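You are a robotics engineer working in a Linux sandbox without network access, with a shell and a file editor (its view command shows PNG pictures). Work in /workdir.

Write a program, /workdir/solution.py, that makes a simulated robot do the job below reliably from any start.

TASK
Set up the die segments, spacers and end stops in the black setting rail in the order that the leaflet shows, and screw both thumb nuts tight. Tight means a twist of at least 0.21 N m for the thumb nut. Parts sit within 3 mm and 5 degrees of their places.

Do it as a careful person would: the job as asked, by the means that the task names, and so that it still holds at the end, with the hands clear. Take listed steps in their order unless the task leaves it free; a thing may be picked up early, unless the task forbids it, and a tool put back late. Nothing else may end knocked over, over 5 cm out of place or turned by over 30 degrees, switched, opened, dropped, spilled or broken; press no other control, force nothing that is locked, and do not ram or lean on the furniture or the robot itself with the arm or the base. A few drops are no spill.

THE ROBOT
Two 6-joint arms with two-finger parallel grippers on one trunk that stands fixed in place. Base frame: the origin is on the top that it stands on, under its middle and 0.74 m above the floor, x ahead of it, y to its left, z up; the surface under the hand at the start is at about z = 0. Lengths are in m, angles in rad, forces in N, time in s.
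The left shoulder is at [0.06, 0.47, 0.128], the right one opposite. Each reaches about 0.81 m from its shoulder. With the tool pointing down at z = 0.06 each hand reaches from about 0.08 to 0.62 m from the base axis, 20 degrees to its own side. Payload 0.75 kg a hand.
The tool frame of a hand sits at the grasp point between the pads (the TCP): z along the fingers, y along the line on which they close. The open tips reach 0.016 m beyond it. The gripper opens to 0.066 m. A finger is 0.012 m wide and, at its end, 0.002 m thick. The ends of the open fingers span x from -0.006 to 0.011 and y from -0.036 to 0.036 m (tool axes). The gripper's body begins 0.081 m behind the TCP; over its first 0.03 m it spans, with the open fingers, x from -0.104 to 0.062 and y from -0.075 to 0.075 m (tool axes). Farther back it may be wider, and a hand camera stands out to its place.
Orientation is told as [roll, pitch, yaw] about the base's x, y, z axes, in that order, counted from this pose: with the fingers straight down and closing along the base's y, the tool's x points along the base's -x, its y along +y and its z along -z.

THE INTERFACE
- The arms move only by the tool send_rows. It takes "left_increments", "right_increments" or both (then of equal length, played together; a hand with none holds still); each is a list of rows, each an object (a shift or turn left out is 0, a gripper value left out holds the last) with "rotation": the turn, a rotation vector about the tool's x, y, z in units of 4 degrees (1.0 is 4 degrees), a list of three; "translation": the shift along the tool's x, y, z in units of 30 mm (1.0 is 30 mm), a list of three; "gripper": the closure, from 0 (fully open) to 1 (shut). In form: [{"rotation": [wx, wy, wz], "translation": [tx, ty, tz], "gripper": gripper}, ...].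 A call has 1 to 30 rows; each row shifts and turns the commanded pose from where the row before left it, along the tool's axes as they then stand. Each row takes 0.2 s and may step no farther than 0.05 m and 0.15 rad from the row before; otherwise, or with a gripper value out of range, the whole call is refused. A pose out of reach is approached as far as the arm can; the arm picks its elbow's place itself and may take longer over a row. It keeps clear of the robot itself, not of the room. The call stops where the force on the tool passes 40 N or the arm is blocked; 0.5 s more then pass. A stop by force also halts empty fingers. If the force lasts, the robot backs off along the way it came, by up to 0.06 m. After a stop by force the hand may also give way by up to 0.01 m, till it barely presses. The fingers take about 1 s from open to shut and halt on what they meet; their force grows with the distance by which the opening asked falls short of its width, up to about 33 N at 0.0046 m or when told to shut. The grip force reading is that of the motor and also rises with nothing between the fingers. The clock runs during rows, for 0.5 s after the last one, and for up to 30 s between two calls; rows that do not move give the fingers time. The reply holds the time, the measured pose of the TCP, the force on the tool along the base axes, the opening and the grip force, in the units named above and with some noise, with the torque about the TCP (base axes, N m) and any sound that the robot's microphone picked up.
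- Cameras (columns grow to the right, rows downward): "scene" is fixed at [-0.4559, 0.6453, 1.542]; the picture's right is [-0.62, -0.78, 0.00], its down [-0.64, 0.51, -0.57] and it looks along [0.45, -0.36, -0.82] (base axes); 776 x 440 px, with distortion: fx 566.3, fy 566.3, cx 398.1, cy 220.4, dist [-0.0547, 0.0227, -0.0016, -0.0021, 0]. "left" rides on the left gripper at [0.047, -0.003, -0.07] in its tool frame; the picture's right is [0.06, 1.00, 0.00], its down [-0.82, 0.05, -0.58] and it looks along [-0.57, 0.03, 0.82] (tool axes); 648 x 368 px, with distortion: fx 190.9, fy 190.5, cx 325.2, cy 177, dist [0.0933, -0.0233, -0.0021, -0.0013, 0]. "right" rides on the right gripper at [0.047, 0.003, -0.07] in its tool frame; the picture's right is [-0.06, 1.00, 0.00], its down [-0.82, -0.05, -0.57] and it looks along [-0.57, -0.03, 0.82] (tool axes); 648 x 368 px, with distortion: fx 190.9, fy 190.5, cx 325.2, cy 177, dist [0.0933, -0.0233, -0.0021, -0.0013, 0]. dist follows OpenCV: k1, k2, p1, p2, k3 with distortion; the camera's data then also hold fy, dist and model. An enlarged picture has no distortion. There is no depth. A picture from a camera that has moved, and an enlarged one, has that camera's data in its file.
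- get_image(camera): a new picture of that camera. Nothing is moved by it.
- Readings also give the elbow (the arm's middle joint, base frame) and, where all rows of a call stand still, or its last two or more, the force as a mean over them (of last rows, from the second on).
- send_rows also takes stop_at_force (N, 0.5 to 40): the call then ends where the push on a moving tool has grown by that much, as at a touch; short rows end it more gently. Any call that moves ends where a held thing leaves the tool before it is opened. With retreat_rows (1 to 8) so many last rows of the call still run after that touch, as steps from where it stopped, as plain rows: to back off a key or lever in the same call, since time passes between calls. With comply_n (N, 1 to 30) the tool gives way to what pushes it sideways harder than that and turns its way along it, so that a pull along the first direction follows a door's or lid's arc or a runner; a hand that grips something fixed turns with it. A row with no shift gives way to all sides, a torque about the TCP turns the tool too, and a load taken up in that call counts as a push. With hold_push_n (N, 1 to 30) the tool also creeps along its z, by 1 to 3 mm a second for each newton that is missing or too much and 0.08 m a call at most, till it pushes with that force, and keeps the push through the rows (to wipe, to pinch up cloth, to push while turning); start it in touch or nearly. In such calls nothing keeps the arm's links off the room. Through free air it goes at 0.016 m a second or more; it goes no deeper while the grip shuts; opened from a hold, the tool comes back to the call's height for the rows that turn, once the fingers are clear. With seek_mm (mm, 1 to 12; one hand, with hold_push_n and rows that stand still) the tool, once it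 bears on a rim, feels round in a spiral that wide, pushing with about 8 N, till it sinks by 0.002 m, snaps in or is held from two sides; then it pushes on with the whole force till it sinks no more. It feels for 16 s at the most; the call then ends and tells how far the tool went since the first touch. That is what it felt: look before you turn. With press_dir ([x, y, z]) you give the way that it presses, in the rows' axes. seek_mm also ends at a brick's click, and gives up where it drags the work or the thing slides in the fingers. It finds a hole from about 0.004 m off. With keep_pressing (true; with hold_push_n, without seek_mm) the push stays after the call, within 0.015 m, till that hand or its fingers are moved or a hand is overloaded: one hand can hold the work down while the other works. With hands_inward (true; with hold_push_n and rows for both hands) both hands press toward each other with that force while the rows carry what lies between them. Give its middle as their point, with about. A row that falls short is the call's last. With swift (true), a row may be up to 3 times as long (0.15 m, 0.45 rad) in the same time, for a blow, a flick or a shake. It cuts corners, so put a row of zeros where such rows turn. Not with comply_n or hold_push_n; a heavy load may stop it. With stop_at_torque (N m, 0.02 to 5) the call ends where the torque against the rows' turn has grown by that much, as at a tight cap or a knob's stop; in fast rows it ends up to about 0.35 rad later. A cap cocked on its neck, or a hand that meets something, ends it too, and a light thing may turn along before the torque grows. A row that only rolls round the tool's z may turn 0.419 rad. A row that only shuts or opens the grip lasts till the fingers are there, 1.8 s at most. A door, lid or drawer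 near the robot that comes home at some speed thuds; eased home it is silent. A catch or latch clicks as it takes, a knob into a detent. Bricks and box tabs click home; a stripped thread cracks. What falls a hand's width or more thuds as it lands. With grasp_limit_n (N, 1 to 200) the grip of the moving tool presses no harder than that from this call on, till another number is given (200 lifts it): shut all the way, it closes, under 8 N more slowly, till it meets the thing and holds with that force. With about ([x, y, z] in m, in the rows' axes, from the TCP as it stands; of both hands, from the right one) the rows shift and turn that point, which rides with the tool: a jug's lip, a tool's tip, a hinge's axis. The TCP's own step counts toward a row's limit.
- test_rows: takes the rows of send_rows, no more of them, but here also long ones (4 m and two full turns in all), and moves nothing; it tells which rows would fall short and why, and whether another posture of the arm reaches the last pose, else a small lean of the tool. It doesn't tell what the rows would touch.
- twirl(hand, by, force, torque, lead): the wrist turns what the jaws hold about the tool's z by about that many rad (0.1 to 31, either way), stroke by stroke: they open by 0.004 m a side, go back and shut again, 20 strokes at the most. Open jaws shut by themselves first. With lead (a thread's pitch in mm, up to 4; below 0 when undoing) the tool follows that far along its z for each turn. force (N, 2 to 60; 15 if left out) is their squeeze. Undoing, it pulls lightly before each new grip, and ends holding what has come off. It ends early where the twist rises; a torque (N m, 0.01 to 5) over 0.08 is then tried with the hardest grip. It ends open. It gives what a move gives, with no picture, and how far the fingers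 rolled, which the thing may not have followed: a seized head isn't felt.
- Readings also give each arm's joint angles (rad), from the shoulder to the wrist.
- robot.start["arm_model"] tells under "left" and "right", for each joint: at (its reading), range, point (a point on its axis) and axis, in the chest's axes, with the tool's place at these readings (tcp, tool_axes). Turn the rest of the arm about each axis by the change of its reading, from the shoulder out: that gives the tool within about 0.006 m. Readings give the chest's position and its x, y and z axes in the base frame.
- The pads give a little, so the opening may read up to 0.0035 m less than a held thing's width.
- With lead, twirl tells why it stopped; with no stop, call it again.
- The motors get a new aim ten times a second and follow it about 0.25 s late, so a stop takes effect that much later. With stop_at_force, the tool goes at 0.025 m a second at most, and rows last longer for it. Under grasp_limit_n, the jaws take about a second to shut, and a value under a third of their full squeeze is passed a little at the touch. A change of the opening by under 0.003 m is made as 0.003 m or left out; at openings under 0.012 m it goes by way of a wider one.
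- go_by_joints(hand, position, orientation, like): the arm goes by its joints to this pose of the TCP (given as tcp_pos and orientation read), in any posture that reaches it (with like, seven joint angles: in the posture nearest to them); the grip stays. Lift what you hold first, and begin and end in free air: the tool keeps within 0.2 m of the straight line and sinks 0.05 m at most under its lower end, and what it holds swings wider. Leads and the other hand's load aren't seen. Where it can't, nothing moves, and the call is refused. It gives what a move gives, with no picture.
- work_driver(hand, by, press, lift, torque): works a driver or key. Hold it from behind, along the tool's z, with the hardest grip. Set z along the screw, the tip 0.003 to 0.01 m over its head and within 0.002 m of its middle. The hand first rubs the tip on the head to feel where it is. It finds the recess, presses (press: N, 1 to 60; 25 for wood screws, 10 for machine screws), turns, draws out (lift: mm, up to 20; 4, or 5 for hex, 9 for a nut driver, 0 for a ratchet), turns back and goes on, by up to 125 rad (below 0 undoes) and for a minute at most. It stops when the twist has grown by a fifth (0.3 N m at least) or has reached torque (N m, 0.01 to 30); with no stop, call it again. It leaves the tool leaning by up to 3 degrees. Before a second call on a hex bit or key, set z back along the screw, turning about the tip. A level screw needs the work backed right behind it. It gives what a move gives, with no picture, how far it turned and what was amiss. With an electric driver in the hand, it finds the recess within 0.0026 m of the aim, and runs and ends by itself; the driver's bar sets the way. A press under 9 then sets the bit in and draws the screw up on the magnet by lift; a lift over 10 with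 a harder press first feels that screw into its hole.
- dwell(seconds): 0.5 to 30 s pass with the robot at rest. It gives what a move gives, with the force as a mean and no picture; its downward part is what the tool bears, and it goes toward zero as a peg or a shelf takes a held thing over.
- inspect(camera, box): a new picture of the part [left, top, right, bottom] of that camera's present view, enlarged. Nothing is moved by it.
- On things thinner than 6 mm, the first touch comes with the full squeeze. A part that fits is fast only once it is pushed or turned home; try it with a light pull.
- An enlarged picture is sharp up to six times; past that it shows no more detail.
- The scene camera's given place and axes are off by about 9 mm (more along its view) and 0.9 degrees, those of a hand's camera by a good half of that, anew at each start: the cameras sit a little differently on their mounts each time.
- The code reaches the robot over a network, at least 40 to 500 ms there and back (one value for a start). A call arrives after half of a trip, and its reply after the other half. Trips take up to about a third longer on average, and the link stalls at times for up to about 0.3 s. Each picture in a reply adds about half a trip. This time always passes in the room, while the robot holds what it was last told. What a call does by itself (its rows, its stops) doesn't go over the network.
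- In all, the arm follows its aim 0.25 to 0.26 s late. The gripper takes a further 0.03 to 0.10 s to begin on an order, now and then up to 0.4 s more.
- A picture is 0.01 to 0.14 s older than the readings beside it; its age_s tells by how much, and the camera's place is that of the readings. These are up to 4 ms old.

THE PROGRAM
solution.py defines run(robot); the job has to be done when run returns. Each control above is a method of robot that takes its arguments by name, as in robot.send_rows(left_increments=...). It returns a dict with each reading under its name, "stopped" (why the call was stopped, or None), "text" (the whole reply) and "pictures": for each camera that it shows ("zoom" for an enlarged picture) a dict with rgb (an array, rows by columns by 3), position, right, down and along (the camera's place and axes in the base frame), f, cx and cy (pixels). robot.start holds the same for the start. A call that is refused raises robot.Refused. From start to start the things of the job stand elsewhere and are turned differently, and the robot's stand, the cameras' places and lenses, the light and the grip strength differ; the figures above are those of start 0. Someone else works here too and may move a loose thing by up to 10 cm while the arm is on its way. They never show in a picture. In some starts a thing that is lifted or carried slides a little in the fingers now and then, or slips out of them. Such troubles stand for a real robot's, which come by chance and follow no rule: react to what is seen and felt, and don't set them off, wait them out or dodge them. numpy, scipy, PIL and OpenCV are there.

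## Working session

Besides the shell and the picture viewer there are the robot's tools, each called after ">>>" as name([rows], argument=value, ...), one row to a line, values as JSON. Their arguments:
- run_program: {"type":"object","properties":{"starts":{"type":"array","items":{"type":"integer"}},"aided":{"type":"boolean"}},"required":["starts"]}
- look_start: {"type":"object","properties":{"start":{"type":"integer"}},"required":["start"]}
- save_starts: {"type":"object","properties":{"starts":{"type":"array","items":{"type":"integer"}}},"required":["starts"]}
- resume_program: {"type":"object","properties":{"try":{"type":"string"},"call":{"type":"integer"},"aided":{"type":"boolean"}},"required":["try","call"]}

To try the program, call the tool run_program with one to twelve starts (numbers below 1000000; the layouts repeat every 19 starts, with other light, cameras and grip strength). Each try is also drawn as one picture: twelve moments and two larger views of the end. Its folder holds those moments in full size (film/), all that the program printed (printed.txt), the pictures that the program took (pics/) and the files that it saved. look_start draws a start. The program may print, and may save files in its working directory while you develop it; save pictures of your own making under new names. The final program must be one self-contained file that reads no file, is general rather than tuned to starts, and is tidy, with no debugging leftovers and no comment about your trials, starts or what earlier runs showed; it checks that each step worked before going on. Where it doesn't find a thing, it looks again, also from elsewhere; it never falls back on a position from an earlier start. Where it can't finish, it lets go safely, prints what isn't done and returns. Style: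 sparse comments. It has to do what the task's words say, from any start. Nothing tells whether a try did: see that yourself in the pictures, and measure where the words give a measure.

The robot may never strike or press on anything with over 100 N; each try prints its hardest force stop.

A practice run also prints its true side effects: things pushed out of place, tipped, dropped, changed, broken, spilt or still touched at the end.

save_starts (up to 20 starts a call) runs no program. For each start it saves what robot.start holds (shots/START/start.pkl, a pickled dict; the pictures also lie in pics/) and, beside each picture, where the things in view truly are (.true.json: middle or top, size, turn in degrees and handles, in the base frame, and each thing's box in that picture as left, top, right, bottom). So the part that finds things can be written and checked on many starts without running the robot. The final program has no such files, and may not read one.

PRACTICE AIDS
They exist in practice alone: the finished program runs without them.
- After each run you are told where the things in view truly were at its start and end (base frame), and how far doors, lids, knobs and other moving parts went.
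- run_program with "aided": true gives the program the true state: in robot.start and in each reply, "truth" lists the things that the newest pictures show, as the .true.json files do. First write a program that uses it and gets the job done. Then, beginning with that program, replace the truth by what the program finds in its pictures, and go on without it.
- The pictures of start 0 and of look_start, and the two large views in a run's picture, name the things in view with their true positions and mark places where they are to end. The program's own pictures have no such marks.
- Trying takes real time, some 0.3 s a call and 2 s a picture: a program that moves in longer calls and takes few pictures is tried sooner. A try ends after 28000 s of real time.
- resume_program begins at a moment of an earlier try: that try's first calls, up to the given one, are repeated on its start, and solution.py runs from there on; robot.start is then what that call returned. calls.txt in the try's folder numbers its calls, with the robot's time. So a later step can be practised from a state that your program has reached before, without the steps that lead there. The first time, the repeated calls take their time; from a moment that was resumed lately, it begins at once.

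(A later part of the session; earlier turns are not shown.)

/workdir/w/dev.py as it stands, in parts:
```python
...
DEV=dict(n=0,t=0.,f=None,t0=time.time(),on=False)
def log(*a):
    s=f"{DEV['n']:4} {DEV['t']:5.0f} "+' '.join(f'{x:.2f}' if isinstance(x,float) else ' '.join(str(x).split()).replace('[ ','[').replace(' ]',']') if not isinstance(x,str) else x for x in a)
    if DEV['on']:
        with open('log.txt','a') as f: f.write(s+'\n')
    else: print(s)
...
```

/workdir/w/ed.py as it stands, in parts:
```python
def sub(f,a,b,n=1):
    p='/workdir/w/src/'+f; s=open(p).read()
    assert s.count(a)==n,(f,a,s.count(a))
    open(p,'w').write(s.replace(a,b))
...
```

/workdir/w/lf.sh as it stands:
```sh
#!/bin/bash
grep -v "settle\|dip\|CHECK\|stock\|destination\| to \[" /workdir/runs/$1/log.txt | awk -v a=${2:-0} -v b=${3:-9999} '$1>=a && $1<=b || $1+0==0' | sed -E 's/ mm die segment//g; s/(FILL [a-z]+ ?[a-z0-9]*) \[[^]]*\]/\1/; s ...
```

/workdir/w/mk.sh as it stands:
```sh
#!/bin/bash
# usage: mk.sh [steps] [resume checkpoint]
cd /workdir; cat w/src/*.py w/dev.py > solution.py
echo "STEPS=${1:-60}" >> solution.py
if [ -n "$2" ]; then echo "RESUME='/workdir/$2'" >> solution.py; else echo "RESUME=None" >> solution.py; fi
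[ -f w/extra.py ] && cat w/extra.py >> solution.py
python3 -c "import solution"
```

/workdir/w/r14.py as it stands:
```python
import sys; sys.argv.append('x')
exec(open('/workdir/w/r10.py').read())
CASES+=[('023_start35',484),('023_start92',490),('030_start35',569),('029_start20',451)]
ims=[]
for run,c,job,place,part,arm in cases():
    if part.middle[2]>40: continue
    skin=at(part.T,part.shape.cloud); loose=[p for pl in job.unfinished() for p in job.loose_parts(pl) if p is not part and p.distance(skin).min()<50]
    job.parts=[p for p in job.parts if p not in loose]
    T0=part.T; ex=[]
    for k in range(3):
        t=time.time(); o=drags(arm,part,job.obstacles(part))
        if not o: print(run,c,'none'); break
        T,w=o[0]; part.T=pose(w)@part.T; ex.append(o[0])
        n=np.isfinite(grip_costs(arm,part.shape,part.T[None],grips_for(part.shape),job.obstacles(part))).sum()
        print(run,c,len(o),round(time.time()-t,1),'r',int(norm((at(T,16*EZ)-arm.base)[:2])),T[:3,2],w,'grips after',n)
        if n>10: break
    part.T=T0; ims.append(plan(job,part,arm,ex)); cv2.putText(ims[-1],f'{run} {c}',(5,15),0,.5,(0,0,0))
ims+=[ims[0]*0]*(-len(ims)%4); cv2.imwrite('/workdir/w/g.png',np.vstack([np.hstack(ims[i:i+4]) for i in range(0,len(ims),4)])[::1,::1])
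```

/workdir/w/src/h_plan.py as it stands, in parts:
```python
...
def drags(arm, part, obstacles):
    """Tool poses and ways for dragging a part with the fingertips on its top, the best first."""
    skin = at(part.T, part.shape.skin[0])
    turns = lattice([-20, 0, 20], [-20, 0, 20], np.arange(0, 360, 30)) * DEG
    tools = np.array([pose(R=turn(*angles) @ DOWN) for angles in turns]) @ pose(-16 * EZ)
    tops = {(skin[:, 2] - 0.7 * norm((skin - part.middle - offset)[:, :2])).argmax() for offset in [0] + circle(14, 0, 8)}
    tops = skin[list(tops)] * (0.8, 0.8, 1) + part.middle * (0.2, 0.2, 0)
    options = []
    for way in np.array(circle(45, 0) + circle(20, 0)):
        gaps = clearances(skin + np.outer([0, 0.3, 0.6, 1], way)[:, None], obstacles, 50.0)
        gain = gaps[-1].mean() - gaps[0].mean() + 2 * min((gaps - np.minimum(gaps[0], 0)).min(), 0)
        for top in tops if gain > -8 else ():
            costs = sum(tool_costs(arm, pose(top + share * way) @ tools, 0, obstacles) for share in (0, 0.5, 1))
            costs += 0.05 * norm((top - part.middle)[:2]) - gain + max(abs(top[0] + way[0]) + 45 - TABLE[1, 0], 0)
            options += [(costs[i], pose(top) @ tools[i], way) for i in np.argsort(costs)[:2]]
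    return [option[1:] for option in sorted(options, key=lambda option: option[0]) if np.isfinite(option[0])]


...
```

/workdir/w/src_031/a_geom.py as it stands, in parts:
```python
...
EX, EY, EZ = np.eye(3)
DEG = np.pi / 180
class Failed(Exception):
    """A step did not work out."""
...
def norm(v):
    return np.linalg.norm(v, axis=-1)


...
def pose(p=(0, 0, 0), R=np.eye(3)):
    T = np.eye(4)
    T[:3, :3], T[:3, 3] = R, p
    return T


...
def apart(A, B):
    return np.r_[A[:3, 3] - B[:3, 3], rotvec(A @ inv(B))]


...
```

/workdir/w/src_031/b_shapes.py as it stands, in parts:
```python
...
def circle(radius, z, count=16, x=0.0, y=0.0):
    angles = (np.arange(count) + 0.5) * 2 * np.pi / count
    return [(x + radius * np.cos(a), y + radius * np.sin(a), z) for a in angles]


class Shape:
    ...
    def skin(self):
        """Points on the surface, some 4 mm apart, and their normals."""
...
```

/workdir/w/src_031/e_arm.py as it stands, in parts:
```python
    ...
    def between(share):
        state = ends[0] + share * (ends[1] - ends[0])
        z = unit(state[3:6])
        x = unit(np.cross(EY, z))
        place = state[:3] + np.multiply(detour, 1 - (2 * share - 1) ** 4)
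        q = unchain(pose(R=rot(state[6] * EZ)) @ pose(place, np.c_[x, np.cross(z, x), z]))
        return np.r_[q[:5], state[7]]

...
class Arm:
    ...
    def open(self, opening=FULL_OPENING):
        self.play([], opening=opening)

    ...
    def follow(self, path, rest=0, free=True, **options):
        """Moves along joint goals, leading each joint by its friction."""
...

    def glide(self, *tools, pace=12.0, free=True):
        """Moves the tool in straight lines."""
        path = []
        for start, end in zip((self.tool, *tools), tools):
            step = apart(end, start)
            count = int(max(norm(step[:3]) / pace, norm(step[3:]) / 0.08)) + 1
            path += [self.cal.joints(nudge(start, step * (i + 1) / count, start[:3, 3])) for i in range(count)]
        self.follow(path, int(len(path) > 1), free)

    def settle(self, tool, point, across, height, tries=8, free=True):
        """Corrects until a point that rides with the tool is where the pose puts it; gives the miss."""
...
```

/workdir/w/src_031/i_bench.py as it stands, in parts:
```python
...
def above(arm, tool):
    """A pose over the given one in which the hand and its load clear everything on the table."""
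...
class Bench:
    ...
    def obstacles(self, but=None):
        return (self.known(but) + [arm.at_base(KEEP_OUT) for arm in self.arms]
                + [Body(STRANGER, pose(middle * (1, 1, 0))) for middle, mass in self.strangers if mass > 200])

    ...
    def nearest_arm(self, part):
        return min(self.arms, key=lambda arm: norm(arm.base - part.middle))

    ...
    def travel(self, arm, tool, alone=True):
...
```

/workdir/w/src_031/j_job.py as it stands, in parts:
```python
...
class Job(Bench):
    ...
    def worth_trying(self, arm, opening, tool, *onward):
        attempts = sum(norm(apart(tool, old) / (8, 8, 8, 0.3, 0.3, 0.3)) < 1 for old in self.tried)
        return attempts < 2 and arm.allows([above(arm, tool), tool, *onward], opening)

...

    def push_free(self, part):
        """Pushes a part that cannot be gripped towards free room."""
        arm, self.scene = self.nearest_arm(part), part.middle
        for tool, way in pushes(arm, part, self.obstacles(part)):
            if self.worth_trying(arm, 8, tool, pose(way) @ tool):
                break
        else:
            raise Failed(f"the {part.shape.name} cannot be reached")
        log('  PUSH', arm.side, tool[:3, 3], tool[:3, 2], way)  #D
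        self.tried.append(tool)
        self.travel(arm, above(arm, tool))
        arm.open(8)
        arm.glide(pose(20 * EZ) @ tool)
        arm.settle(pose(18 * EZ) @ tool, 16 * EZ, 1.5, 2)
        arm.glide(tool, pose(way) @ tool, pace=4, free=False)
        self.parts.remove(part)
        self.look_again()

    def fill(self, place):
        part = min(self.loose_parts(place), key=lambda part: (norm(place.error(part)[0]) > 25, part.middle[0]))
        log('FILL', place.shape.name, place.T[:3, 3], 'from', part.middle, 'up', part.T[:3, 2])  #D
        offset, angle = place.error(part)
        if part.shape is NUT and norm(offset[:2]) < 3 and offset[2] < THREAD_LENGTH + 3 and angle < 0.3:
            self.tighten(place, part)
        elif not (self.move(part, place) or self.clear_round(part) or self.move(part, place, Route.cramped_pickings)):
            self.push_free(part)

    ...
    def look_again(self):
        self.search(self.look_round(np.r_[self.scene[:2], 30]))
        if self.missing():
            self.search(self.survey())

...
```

View /workdir/w/g.png

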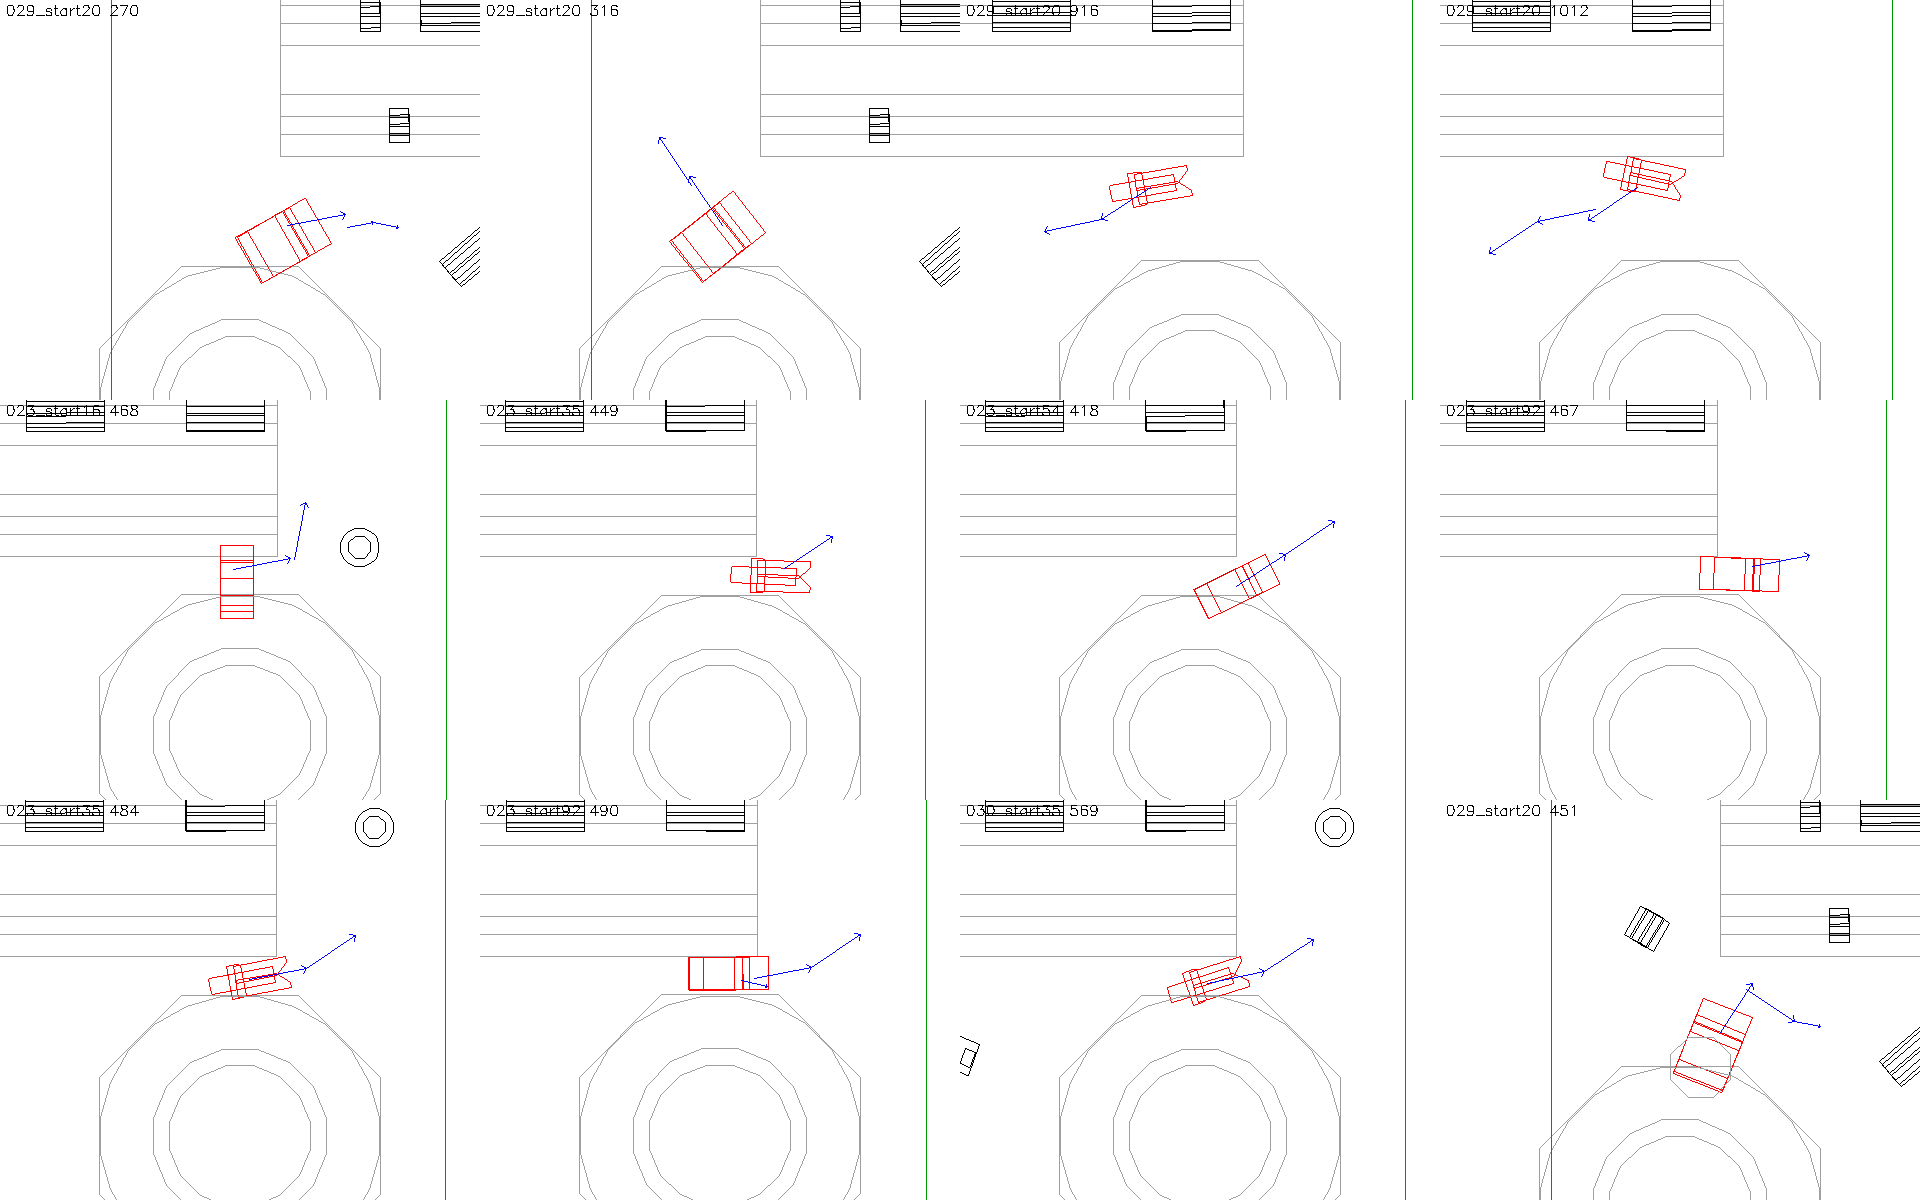

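```bash
cd /workdir && export OMP_NUM_THREADS=1 OPENBLAS_NUM_THREADS=1 && python3 - <<'E'
exec(open('/workdir/w/ed.py').read())
sub('h_plan.py','''    tops = {(skin[:, 2] - 0.7 * norm((skin - part.middle - offset)[:, :2])).argmax() for offset in [0] + circle(14, 0, 8)}
    tops = skin[list(tops)] * (0.8, 0.8, 1) + part.middle * (0.2, 0.2, 0)
''','''    aims = part.middle + np.array([(0, 0, 0)] + circle(12, 0, 4) + circle(28, 0, 8))
    tops = np.unique((skin[:, 2] - 0.7 * norm((skin - aims[:, None])[..., :2])).argmax(1))
    tops = skin[tops] * (0.8, 0.8, 1) + part.middle * (0.2, 0.2, 0)
''')
sub('e_arm.py','''    def glide(self, *tools, pace=12.0, free=True):''','''    def glide(self, *tools, pace=12.0, free=True, **options):''')
sub('e_arm.py','''        self.follow(path, int(len(path) > 1), free)
''','''        self.follow(path, int(len(path) > 1), free, **options)

    def wipe(self, tool):
        """Glides on while pressing down lightly."""
        self.glide(tool, pace=3, free=False, hold_push_n=4, press_dir=(-self.command[2, :3]).tolist())
        self.command = self.read
''')
between('j_job.py','    def push_free(','    def fill(','''    def drag_free(self, part):
        """Drags a part that cannot be gripped towards free room."""
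        arm, self.scene = self.nearest_arm(part), part.middle
        for tool, way in drags(arm, part, self.obstacles(part)):
            if self.worth_trying(arm, 8, tool, pose(way) @ tool):
                break
        else:
            raise Failed(f"the {part.shape.name} cannot be reached")
        log('  DRAG', arm.side, tool[:3, 3], tool[:3, 2], way)  #D
        self.tried.append(tool)
        self.travel(arm, above(arm, tool))
        arm.open(8)
        arm.glide(pose(10 * EZ) @ tool)
        arm.settle(pose(4 * EZ) @ tool, 16 * EZ, 1.5, 2)
        arm.glide(tool, free=False)
        arm.wipe(pose(way) @ tool)
        self.parts.remove(part)
        self.look_again()

''')
sub('j_job.py','self.push_free(part)','self.drag_free(part)')
E
cat > w/extra.py <<'E'
_lc=log_call
def log_call(arm,control,args,r):
    _lc(arm,control,args,r)
    if 'hold_push_n' in args: log('  WIPE',' | '.join(l for l in r['text'].split('\n') if not l.startswith(('left','chest')) or arm.side=='left')); DEV['wipe']=3
    elif DEV.get('wipe') and control=='send_rows': DEV['wipe']-=1; log('  after', apart(arm.read,arm.command)/[1,1,1,DEG,DEG,DEG])
E
w/mk.sh 14 runs/023_start35/c0449.pk
```

```text
(no output)
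```

>>> resume_program(try="023_start35", call=449, aided=true)

```text
start 35: the program ran to its end; ended at 1160 s after 310 calls; force stops 0; side effects: none; picture: runs/032_start35/film.png
truly, at the start (base frame, m): end stop middle [0.218, 0.412, 0.047], turned -90.0 degrees; long yellow die segment middle [0.381, 0.385, 0.031], turned 124.0 degrees; short yellow die segment middle [0.217, 0.349, 0.044], turned -90.0 degrees; middle yellow die segment middle [0.33, 0.151, 0.031], turned -87.0 degrees; spacer block middle [0.263, 0.488, 0.022], turned 12.0 degrees; middle blue die segment middle [0.372, -0.199, 0.031], turned 25.0 degrees; long blue die segment middle [0.368, 0.07, 0.031], turned -18.0 degrees; short blue die segment middle [0.302, 0.371, 0.044], turned -90.0 degrees; short green die segment middle [0.218, -0.408, 0.044], turned -90.0 degrees; middle green die segment middle [0.145, -0.468, 0.054], turned 100.0 degrees; long green die segment middle [0.384, -0.136, 0.031], turned 2.0 degrees; end stop middle [0.218, -0.472, 0.047], turned -90.0 degrees; thumb nut middle [0.142, 0.001, 0.009], turned -5.0 degrees; thumb nut middle [0.201, -0.563, 0.009], turned 150.0 degrees; longest green die segment middle [0.303, -0.46, 0.044], turned -90.0 degrees; longest blue die segment middle [0.303, -0.337, 0.044], turned -90.0 degrees
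truly, at the end (base frame, m): end stop middle [0.26, 0.129, 0.047], turned -90.0 degrees; long yellow die segment middle [0.26, 0.091, 0.044], turned 90.0 degrees; short yellow die segment middle [0.26, 0.064, 0.044], turned -90.0 degrees; middle yellow die segment middle [0.26, 0.044, 0.044], turned -90.0 degrees; spacer block middle [0.26, 0.021, 0.035], turned 90.0 degrees; middle blue die segment middle [0.26, -0.001, 0.044], turned -90.0 degrees; long blue die segment middle [0.26, -0.034, 0.044], turned -90.0 degrees; short blue die segment middle [0.26, -0.061, 0.044], turned -90.0 degrees; spacer block middle [0.26, -0.08, 0.035], turned -90.0 degrees; short green die segment middle [0.26, -0.097, 0.044], turned -90.0 degrees; middle green die segment middle [0.26, -0.117, 0.044], turned 90.0 degrees; long green die segment middle [0.26, -0.15, 0.044], turned 90.0 degrees; end stop middle [0.26, -0.19, 0.047], turned 90.0 degrees; thumb nut middle [0.26, 0.13, 0.083], turned -22.0 degrees; thumb nut middle [0.26, -0.19, 0.083], turned -159.0 degrees; longest green die segment middle [0.303, -0.46, 0.044], turned -90.0 degrees
```

```bash
cd /workdir && w/lf.sh 032_start35 0 9999 150 | grep -v "refit\|held\|gripped\|nut thumb\|stroke" | head -70; grep WIPE runs/032_start35/log.txt | cut -c1-900
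```

```text
 449 0 FILL green 25 from [480.9 -81.6 12.3] up [1. -0. -0.]
 453 726 picking right cost 1.20 grip z [0. 0. -1.] y [0.5 -0.9 0.]
 458 735 TROUBLE the thumb nut is not where it was
 469 754 identify thumb nut [545.4 33. 9.5] up [-0. 0. 1.] sup 0.78 paint 1.84 merit 10548 rival 0.41 upright
 469 754 FILL green 25 from [480.9 -81.6 12.3] up [1. -0. -0.]
 471 762 picking right cost 0.75 grip z [0. 0. -1.] y [0. 1. 0.]
 488 788 set down [0.2 1.5 0. 0.1 0.2 -0.4]
 491 791 FILL green 25 from [480.9 -81.6 12.3] up [1. -0. -0.]
 555 831 DRAG right [501.1 -73.2 40.7] [0. 0. -1.] [37.4 25. 0.]
 562 848 WIPE time: 848.0 | right_tcp_pos: [0.2159, -0.5672, 0.0417] | right_orientation: [-0.018, 0.019, -0.45] | right_wrist_force: [-7.4, 6.8, 6.5]
 563 850 after [1.8 -0.5 -6.9 0.6 1.3 0.1]
 564 852 after [1.6 -3.2 -5.4 -0.3 1.5 -0.]
 567 857 after [1.8 0.1 -1.9 -0.2 0.2 0.1]
 572 861 identify green 25 [509.9 -62.3 13.6] up [1. 0.1 0.] sup 0.62 paint 0.27 merit 12349 rival -0.11 upright
 572 861 FILL green 25 from [509.9 -62.3 13.6] up [1. 0.1 0.]
 574 868 picking right cost 7.28 grip z [0.8 0. -0.6] y [0. 1. 0.]
 592 898 set down [0.6 1.1 0.2 0.2 -0. -0.3]
 595 901 FILL green 25 from [240.1 -139.9 31.] up [-0. -0. 1.]
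 595 901 picking right cost 1.24 grip z [0. 0. -1.] y [-0. -1. 0.]
 620 938 PLACED green 25 [-0.1 0.4 -0.2]
 620 938 FILL green 40 from [106.1 124.2 30.4] up [0. -0. 1.]
 620 938 picking right cost 0.97 grip z [0. 0. -1.] y [0. 1. 0.]
 643 970 PLACED green 40 [-0.1 0.3 -0.3]
 643 970 FILL end stop from [144.4 -115.9 26.8] up [-0. 0. 1.]
 643 970 picking right cost 0.88 grip z [0. 0. -1.] y [0. 1. 0.]
 666 999 PLACED end stop [0.5 0.2 0.3]
 666 999 FILL thumb nut from [545.4 33. 9.5] up [-0. 0. 1.]
 666 999 picking right cost 1.36 grip z [0. 0. -1.] y [-1. 0. 0.]
 690 1032 PLACED thumb nut [0.4 0. -0.1]
 690 1032 FILL thumb nut from [160.2 -0. 90.9] up [-0. -0. 1.]
 733 1119 STOP send_rows stopped in row 29 (right hand): the torque grew by the amount asked
 741 1128 twists 0.36 0.44 opening 28.00
 758 1155 AUDIT [0.5 -0.1 -0.4 -0. -0.8 -0.3 -0.8 -0.3 -1. 0.3 0.2 0.5 0.3 0.6 0.2]
 759 1160 END []
 562   848   WIPE time: 848.0 | right_tcp_pos: [0.2159, -0.5672, 0.0417] | right_orientation: [-0.018, 0.019, -0.45] | right_wrist_force: [-7.4, 6.8, 6.5] | right_moment: [0.05, 0.12, -0.02] | right_gripper_width: 0.0084 | right_gripper_force: 0.0 | right_joint angles: [-0.536, -0.346, 0.0, 2.597, -0.024, 0.909, -0.072] | right_elbow: [0.0208, -0.447, 0.4298] | right joints allow a turn about the tool's z of: [3.142, -2.967]
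```

```bash
cd /workdir && w/mk.sh 8 runs/023_start54/c0418.pk
```

```text
(no output)
```

>>> resume_program(try="023_start54", call=418, aided=true)

```text
start 54: the program ran to its end; ended at 896 s after 183 calls; force stops 1, the hardest at 48 N; side effects: none; picture: runs/033_start54/film.png
truly, at the start (base frame, m): end stop middle [0.218, 0.412, 0.047], turned -90.0 degrees; long yellow die segment middle [0.381, 0.385, 0.031], turned 124.0 degrees; short yellow die segment middle [0.217, 0.349, 0.044], turned -90.0 degrees; middle yellow die segment middle [0.33, 0.151, 0.031], turned -87.0 degrees; spacer block middle [0.263, 0.488, 0.022], turned 12.0 degrees; middle blue die segment middle [0.372, -0.199, 0.031], turned 25.0 degrees; long blue die segment middle [0.368, 0.07, 0.031], turned -18.0 degrees; short blue die segment middle [0.302, 0.371, 0.044], turned -90.0 degrees; spacer block middle [0.096, -0.359, 0.022], turned -97.0 degrees; short green die segment middle [0.218, -0.408, 0.044], turned -90.0 degrees; middle green die segment middle [0.145, -0.468, 0.054], turned 100.0 degrees; long green die segment middle [0.384, -0.136, 0.031], turned 2.0 degrees; end stop middle [0.218, -0.472, 0.047], turned -90.0 degrees; thumb nut middle [0.142, 0.001, 0.009], turned -5.0 degrees; longest green die segment middle [0.303, -0.46, 0.044], turned -90.0 degrees; longest blue die segment middle [0.303, -0.337, 0.044], turned -90.0 degrees
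truly, at the end (base frame, m): end stop middle [0.26, 0.129, 0.047], turned -90.0 degrees; long yellow die segment middle [0.26, 0.091, 0.044], turned 90.0 degrees; short yellow die segment middle [0.26, 0.064, 0.044], turned -90.0 degrees; middle yellow die segment middle [0.26, 0.044, 0.044], turned -90.0 degrees; spacer block middle [0.26, 0.021, 0.035], turned 90.0 degrees; middle blue die segment middle [0.26, -0.001, 0.044], turned 90.0 degrees; long blue die segment middle [0.26, -0.034, 0.044], turned -90.0 degrees; short blue die segment middle [0.26, -0.061, 0.044], turned -90.0 degrees; spacer block middle [0.26, -0.079, 0.035], turned -90.0 degrees; short green die segment middle [0.26, -0.098, 0.044], turned -90.0 degrees; middle green die segment middle [0.163, -0.045, 0.013], turned -178.0 degrees; long green die segment middle [0.384, -0.136, 0.031], turned 2.0 degrees; end stop middle [0.143, -0.173, 0.027], turned 70.0 degrees; thumb nut middle [0.26, 0.13, 0.083], turned -23.0 degrees; thumb nut middle [0.144, -0.305, 0.009], turned 82.0 degrees; longest green die segment middle [0.303, -0.46, 0.044], turned -90.0 degrees
```

```bash
cd /workdir && w/lf.sh 033_start54 0 9999 150 | grep -v "refit\|held\|gripped\|nut thumb\|stroke" | head -50; w/mk.sh 8 runs/023_start92/c0467.pk
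```

```text
 418 0 FILL green 25 from [470.3 -89.7 13.2] up [-0.9 -0.4 -0.]
 420 635 picking right cost 0.75 grip z [0. 0. -1.] y [0. 1. 0.]
 436 659 set down [-1.3 1.2 -0. 0.2 0.4 0.]
 439 662 FILL green 25 from [470.3 -89.7 13.2] up [-0.9 -0.4 -0.]
 449 672 picking right cost 1.24 grip z [0. 0. -1.] y [0.5 -0.9 0.]
 466 696 set down [-0.7 1.3 0.3 0.6 0.2 0.2]
 469 699 FILL green 25 from [470.3 -89.7 13.2] up [-0.9 -0.4 -0.]
 483 710 DRAG right [493.8 -74.9 34.9] [-0.2 -0.3 -0.9] [37.4 25. 0.]
 493 726 STOP send_rows stopped in row 1 (right hand): the force on the tool passed its limit at 48 N (the readings are from after the stop)
 493 726 TROUBLE the right arm: stopped in row 1 (right hand): the force on the tool passed its limit at 48 N (the readings are from after the stop)
 504 741 FILL green 25 from [470.3 -89.7 13.2] up [-0.9 -0.4 -0.]
 518 753 DRAG right [493.8 -74.9 34.9] [-0.2 -0.3 -0.9] [37.4 25. 0.]
 524 769 WIPE time: 769.3 | right_tcp_pos: [0.2133, -0.5626, 0.0252] | right_orientation: [-0.023, 0.377, -0.466] | right_wrist_force: [-5.6, 4.0, 1.8
 525 771 after [0. -1.2 -6.8 0.7 1.2 0.2]
 526 774 after [5. -3.8 -0.9 -0.1 0.2 0.3]
 529 779 after [1.3 -0.8 -1.7 -0.2 -0.2 0.1]
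 534 783 identify green 25 [468.4 -88.5 13.4] up [-0.9 -0.5 -0.] sup 0.53 paint 0.86 merit 14195 rival 0.48 upright
 534 783 FILL green 25 from [468.4 -88.5 13.4] up [-0.9 -0.5 -0.]
 548 798 DRAG right [475.2 -75.6 41.6] [-0. -0.3 -0.9] [37.4 25. 0.]
 554 813 WIPE time: 813.0 | right_tcp_pos: [0.2141, -0.5453, 0.0448] | right_orientation: [-0.004, 0.384, 0.063] | right_wrist_force: [-6.4, 3.3, 3.1]
 555 815 after [0.7 -1.8 -7.5 0.2 1.1 -0.2]
 556 817 after [4.7 -1.9 -1.2 -0.4 -0.2 -0.2]
 559 821 after [0.6 0.5 -2.2 -0.3 -0. -0.1]
 565 830 identify green 25 [502.6 -64.5 13.6] up [-0.9 -0.5 -0.] sup 0.68 paint 1.02 merit 21713 rival 0.46 upright
 565 830 FILL green 25 from [502.6 -64.5 13.6] up [-0.9 -0.5 -0.]
 569 839 picking right cost 11.74 grip z [-0. -0.9 0.3] y [1. -0. 0.]
 586 869 set down [-1.1 1.3 -0.5 0. 0.5 0.1]
 589 872 FILL green 25 from [22.5 -104.8 12.1] up [-1. 0.2 -0.]
 589 872 picking right cost 7.52 grip z [-0. -0.9 -0.5] y [1. -0. 0.]
 598 888 TROUBLE steps
 601 896 END ['green 25', 'green 40', 'end stop', 'thumb nut']
```

>>> resume_program(try="023_start92", call=467, aided=true)

```text
start 92: the program ran to its end; ended at 1126 s after 385 calls; force stops 0; side effects: none; picture: runs/034_start92/film.png
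truly, at the start (base frame, m): end stop middle [0.218, 0.412, 0.047], turned -90.0 degrees; long yellow die segment middle [0.381, 0.385, 0.031], turned 124.0 degrees; short yellow die segment middle [0.217, 0.349, 0.044], turned -90.0 degrees; middle yellow die segment middle [0.33, 0.151, 0.031], turned -87.0 degrees; spacer block middle [0.263, 0.488, 0.022], turned 12.0 degrees; middle blue die segment middle [0.372, -0.199, 0.031], turned 25.0 degrees; long blue die segment middle [0.368, 0.07, 0.031], turned -18.0 degrees; short blue die segment middle [0.302, 0.371, 0.044], turned -90.0 degrees; short green die segment middle [0.218, -0.408, 0.044], turned -90.0 degrees; middle green die segment middle [0.145, -0.468, 0.054], turned 100.0 degrees; long green die segment middle [0.384, -0.136, 0.031], turned 2.0 degrees; end stop middle [0.218, -0.472, 0.047], turned -90.0 degrees; thumb nut middle [0.142, 0.001, 0.009], turned -5.0 degrees; thumb nut middle [0.201, -0.563, 0.009], turned 150.0 degrees; longest green die segment middle [0.303, -0.46, 0.044], turned -90.0 degrees; longest blue die segment middle [0.303, -0.337, 0.044], turned -90.0 degrees
truly, at the end (base frame, m): end stop middle [0.26, 0.131, 0.047], turned -91.0 degrees; long yellow die segment middle [0.26, 0.093, 0.044], turned 90.0 degrees; short yellow die segment middle [0.26, 0.065, 0.044], turned 90.0 degrees; middle yellow die segment middle [0.26, 0.045, 0.044], turned -90.0 degrees; spacer block middle [0.26, 0.022, 0.035], turned -90.0 degrees; middle blue die segment middle [0.26, 0.0, 0.044], turned 90.0 degrees; long blue die segment middle [0.26, -0.033, 0.044], turned -90.0 degrees; short blue die segment middle [0.26, -0.061, 0.044], turned -90.0 degrees; spacer block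 middle [0.26, -0.081, 0.035], turned -90.0 degrees; short green die segment middle [0.26, -0.098, 0.044], turned -90.0 degrees; middle green die segment middle [0.107, -0.075, 0.013], turned -50.0 degrees; long green die segment middle [0.384, -0.136, 0.031], turned 2.0 degrees; end stop middle [0.107, -0.198, 0.027], turned 70.0 degrees; thumb nut middle [0.26, 0.13, 0.083], turned -25.0 degrees; thumb nut middle [0.12, -0.282, 0.009], turned 113.0 degrees; longest green die segment middle [0.303, -0.46, 0.044], turned -90.0 degrees
```

```bash
cd /workdir; w/lf.sh 034_start92 0 9999 150 | grep -v "refit\|held\|gripped\|nut thumb\|stroke" | head -50
```

```text
 467 0 FILL green 25 from [487.2 -80.2 12.8] up [-1. 0. -0.]
 471 763 picking right cost 1.21 grip z [0. 0. -1.] y [0.5 -0.9 0.]
 488 788 set down [-0.3 1.6 -0.2 0.3 0.5 -0.2]
 491 792 FILL green 25 from [487.2 -80.2 12.8] up [-1. 0. -0.]
 493 798 picking right cost 0.75 grip z [0. 0. -1.] y [0. 1. 0.]
 515 833 set down [-0.7 1.1 0.8 0.3 0.4 0.]
 518 836 FILL green 25 from [487.2 -80.2 12.8] up [-1. 0. -0.]
 603 885 DRAG right [493.7 -74.5 41.8] [0. 0. -1.] [44.1 8.8 0.]
 609 896 STOP send_rows None time: 896.4 | left_tcp_pos: [0.2132, 0.5844, 0.2262] | left_orientation: [-0.012, -0.009, -0.174] | left_wrist_force: [0.
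 609 896 TROUBLE the right arm: out of reach
 620 910 FILL green 25 from [487.2 -80.2 12.8] up [-1. 0. -0.]
 714 959 DRAG right [496.4 -69.8 40.9] [-0.2 -0.3 -0.9] [44.1 8.8 0.]
 720 977 WIPE time: 976.8 | right_tcp_pos: [0.2013, -0.5741, 0.0353] | right_orientation: [-0.023, 0.373, -0.47] | right_wrist_force: [-4.6, 3.8, 1.7]
 721 979 after [-0.6 -0.2 -7.1 0.8 0.8 0.1]
 722 981 after [3.7 -2.6 -0.8 0. 0.2 -0.2]
 725 986 after [-0.1 -4. -1.9 0.1 -0.2 -0.1]
 730 990 identify green 25 [493. -79.5 13.4] up [-1. -0. -0.] sup 0.63 paint 1.12 merit 20214 rival 0.42 upright
 730 990 FILL green 25 from [493. -79.5 13.4] up [-1. -0. -0.]
 801 1034 picking right cost 7.62 grip z [0.3 -0.9 0.2] y [-0.9 -0.3 0.1] CRAMPED [0.3 2.5 8.3]
 814 1052 TROUBLE the green 25 is not seen in the fingers
 828 1081 identify green 25 [58.2 -134.1 30.6] up [0. -0. -1.] sup 0.59 paint 0.76 merit 12241 rival 0.58 upright
 828 1081 FILL green 25 from [58.2 -134.1 30.6] up [0. -0. -1.]
 828 1081 picking right cost 15.69 grip z [-0. -0.6 0.8] y [1. -0. 0.]
 846 1115 set down [-2.3 0.5 0.4 0.4 0.7 -0.1]
 849 1118 TROUBLE steps
 852 1126 END ['green 25', 'green 40', 'end stop', 'thumb nut']
```

```bash
cd /workdir && export OMP_NUM_THREADS=1 OPENBLAS_NUM_THREADS=1 && awk '$1>=484 && $1<=494' runs/033_start54/calls.log | sed -E 's/ q \[.*\] w/ w/' ; awk '$1>=519 && $1<=526' runs/033_start54/calls.log | sed -E 's/ q \[.*\] w/ w/';  awk '$1>=549 && $1<=555' runs/033_start54/calls.log | sed -E 's/ q \[.*\] w/ w/'; echo; awk '$1>=604 && $1<=610' runs/034_start92/calls.log | sed -E 's/ q \[.*\] w/ w/'; w/lf.sh 034_start92 801 828; python3 - <<'E'
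exec(open('/workdir/w/ed.py').read())
sub('h_plan.py','skin[:, 2] - 0.7 * norm((skin - aims','skin[:, 2] - 0.2 * norm((skin - aims')
sub('j_job.py','''        arm.settle(pose(4 * EZ) @ tool, 16 * EZ, 1.5, 2)
        arm.glide(tool, free=False)
        arm.wipe(pose(way) @ tool)
''','''        arm.settle(pose(5 * EZ) @ tool, 16 * EZ, 1.5, 2)
        arm.wipe(pose(way + 5 * EZ) @ tool)
''')
sub('j_job.py','arm.glide(pose(10 * EZ) @ tool)','arm.glide(pose(12 * EZ) @ tool)')
E
python3 w/r14.py | head -40; w/lf.sh 023_start44 | grep -B6 -A3 "out of reach" | grep -v STOP | head -60
```

```text
484 712.9 right send_rows [275.14, -112.33, 128.53] w 7.8 0.1 F [-0.2, 1.0, -5.1]
485 717.0 right send_rows [491.2, -74.05, 129.59] w 65.8 0.0 F [-1.5, 1.4, 0.6]
486 718.6 right send_rows [491.31, -74.05, 129.6] w 8.0 0.1 F [-1.3, 0.6, 1.0]
487 721.1 right send_rows [493.47, -74.21, 44.85] w 8.0 0.0 F [0.3, -0.8, 5.3]
488 721.9 right send_rows [491.01, -73.31, 41.23] w 7.4 0.0 F [0.2, -4.1, 13.9]
489 722.7 right send_rows [491.76, -73.42, 41.13] w 8.5 1.9 F [1.7, 1.5, 23.2]
490 723.6 right send_rows [492.05, -73.44, 41.02] w 8.7 2.6 F [0.1, 3.6, 26.2]
491 724.4 right send_rows [492.65, -73.24, 41.11] w 8.7 1.9 F [1.6, 5.4, 32.0]
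492 725.2 right send_rows [493.08, -73.15, 41.01] w 8.7 3.0 F [3.6, 3.7, 36.5]
493 726.2 right send_rows [492.75, -72.95, 41.31] w 8.0 0.1 F [-1.4, -0.2, 10.7]
494 727.2 right send_rows [493.68, -73.07, 41.0] w 20.0 0.0 F [0.3, 0.3, 1.4]
519 759.8 right send_rows [493.99, -75.36, 126.97] w 66.0 0.0 F [7.2, -2.0, 0.6]
520 761.4 right send_rows [493.76, -75.94, 126.77] w 8.3 0.0 F [6.6, -1.9, 0.7]
521 763.6 right send_rows [494.4, -74.95, 44.85] w 8.3 0.1 F [0.5, -1.3, 3.9]
522 764.7 right send_rows [494.19, -75.18, 38.36] w 8.3 0.2 F [1.1, -2.2, 4.1]
523 765.5 right send_rows [495.39, -73.02, 36.17] w 8.0 0.0 F [2.0, -3.2, 8.6]
524 769.3 right send_rows [530.68, -48.97, 25.64] w 8.3 0.0 F [-5.6, 4.0, 1.8]
525 771.4 right send_rows [531.78, -46.39, 127.99] w 8.3 0.0 F [0.3, 0.2, -5.5]
526 773.9 right send_rows [430.82, -82.77, 168.11] w 65.5 0.1 F [6.7, -1.3, 2.7]
549 803.6 right send_rows [476.4, -73.33, 129.34] w 65.5 0.0 F [6.4, -1.0, 1.0]
550 805.3 right send_rows [476.61, -73.7, 129.15] w 7.6 0.1 F [5.5, -1.1, 0.0]
551 807.5 right send_rows [476.14, -75.97, 51.41] w 7.6 0.1 F [1.5, -1.1, 4.7]
552 808.3 right send_rows [476.31, -75.01, 45.82] w 7.6 0.0 F [1.2, -0.7, 4.5]
553 809.2 right send_rows [476.13, -74.56, 44.12] w 7.4 0.1 F [-0.2, -1.7, 23.4]
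554 813.0 right send_rows [513.81, -49.57, 44.78] w 7.6 0.4 F [-6.4, 3.3, 3.1]
555 814.9 right send_rows [512.81, -48.82, 128.08] w 7.6 0.1 F [1.2, -0.4, -6.0]

604 886.4 right send_rows [165.11, -152.02, 129.6] w 7.6 0.1 F [1.0, 0.4, -5.6]
605 890.7 right send_rows [491.69, -69.62, 130.54] w 66.0 0.1 F [7.3, -1.5, 1.5]
606 892.4 right send_rows [491.17, -70.61, 130.14] w 8.3 0.0 F [4.7, -2.3, 0.4]
607 894.7 right send_rows [490.39, -71.46, 51.84] w 8.3 0.0 F [-0.8, 1.0, 5.6]
608 895.6 right send_rows [492.54, -73.45, 46.8] w 8.3 0.1 F [-1.8, 0.4, 5.7]
609 896.4 right send_rows [492.82, -73.87, 46.48] w 8.3 0.0 F [-0.5, 1.2, 5.2]
610 897.5 right send_rows [492.62, -73.97, 46.18] w 20.2 0.0 F [-0.4, 1.0, 3.0]
 801 1034 picking right cost 7.62 grip z [0.3 -0.9 0.2] y [-0.9 -0.3 0.1] CRAMPED [0.3 2.5 8.3]
 806 1043 refit green 25 n 238 sup 0.73 moved [-0. -0.2 -0.] [0.5 -0.2 0.4] at [493. -79.7 13.4]
 812 1050 gripped 26.90 25.00
 814 1052 held green 25 n 215 sup 0.29 moved [0.2 0.2 -8.8] [-0.1 8.7 0.2] at [493.8 -76.7 134.3]
 814 1052 TROUBLE the green 25 is not seen in the fingers
 828 1081 identify green 25 [58.2 -134.1 30.6] up [0. -0. -1.] sup 0.59 paint 0.76 merit 12241 rival 0.58 upright
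 828 1081 FILL green 25 from [58.2 -134.1 30.6] up [0. -0. -1.]
 828 1081 picking right cost 15.69 grip z [-0. -0.6 0.8] y [1. -0. 0.]
029_start20 270 320 3.5 r 141 [ 0.  0. -1.] [44.1  8.8  0. ] grips after 4
029_start20 270 320 3.9 r 160 [ 0.  0. -1.] [19.6  3.9  0. ] grips after 3
029_start20 270 320 3.7 r 174 [ 0.  0. -1.] [19.6 -3.9  0. ] grips after 1
029_start20 316 384 3.5 r 137 [ 0.  0. -1.] [-25.   37.4   0. ] grips after 7
029_start20 316 528 4.7 r 171 [ 0.  0. -1.] [-25.   37.4   0. ] grips after 19
029_start20 916 407 3.5 r 168 [ 0.  0. -1.] [-37.4 -25.    0. ] grips after 6
029_start20 916 384 3.6 r 158 [ 0.  0. -1.] [-44.1  -8.8   0. ] grips after 11
029_start20 1012 287 3.6 r 168 [ 0.  0. -1.] [-37.4 -25.    0. ] grips after 6
029_start20 1012 416 3.9 r 161 [ 0.  0. -1.] [-44.1  -8.8   0. ] grips after 8
029_start20 1012 416 4.3 r 176 [ 0.  0. -1.] [-37.4 -25.    0. ] grips after 6
023_start16 468 80 0.8 r 127 [ 0.  0. -1.] [44.1  8.8  0. ] grips after 9
023_start16 468 110 1.0 r 142 [ 0.  0. -1.] [ 8.8 44.1  0. ] grips after 11
023_start35 449 223 2.0 r 136 [ 0.  0. -1.] [37.4 25.   0. ] grips after 12
023_start54 418 172 2.1 r 118 [-0.2 -0.3 -0.9] [37.4 25.   0. ] grips after 7
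023_start54 418 336 2.9 r 154 [ 0.  0. -1.] [37.4 25.   0. ] grips after 16
023_start92 467 214 2.3 r 139 [ 0.  0. -1.] [44.1  8.8  0. ] grips after 13
023_start35 484 128 2.2 r 120 [-0.  -0.3 -0.9] [44.1  8.8  0. ] grips after 4
023_start35 484 311 3.3 r 139 [ 0.  0. -1.] [37.4 25.   0. ] grips after 18
023_start92 490 102 1.7 r 119 [-0.  -0.3 -0.9] [19.6 -3.9  0. ] grips after 0
023_start92 490 140 1.8 r 123 [-0.  -0.3 -0.9] [44.1  8.8  0. ] grips after 5
023_start92 490 352 3.3 r 147 [ 0.  0. -1.] [37.4 25.   0. ] grips after 19
030_start35 569 62 1.3 r 117 [-0.  -0.3 -0.9] [44.1  8.8  0. ] grips after 3
030_start35 569 286 3.2 r 135 [ 0.  0. -1.] [37.4 25.   0. ] grips after 15
029_start20 451 60 2.6 r 133 [-0.2 -0.3 -0.9] [25.  37.4  0. ] grips after 2
029_start20 451 160 2.2 r 174 [ 0.  0. -1.] [ 37.4 -25.    0. ] grips after 2
029_start20 451 280 4.1 r 167 [ 0.  0. -1.] [19.6 -3.9  0. ] grips after 4
 174 283 FILL yellow 40 from [31.1 -255.7 20.8] up [0.7 0.7 -0.]
 174 283 picking left cost 4.89 grip z [0.8 -0. -0.6] y [-0. -1. 0.]
 179 294 refit yellow 40 n 362 sup 0.56 moved [0.6 -0.2 -0.8] [0.3 -0.1 4.5] at [31.7 -255.9 20.1]
 182 298 gripped 15.50 16.00
 184 300 held yellow 40 n 335 sup 0.91 moved [-0.2 0.1 -2.6] [-0.6 -0. -0.2] at [30.8 -255. 133.9]
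 185 302 TROUBLE the left arm: out of reach
 186 303 TROUBLE the left arm: out of reach
 187 304 TROUBLE the left arm: out of reach
 188 305 TROUBLE the left arm: out of reach
 189 306 TROUBLE the left arm: out of reach
 190 306 TROUBLE the left arm: out of reach
 191 307 TROUBLE the left arm: out of reach
 204 329 identify yellow 40 [-147.5 -141.9 20.2] up [-0.1 1. 0.] sup 0.61 paint 0.41 merit 12539 rival -0.08 upright
 204 329 FILL yellow 40 from [-147.5 -141.9 20.2] up [-0.1 1. 0.]
 204 329 picking left cost 7.62 grip z [1. 0. 0.] y [0. 1. 0.]
```

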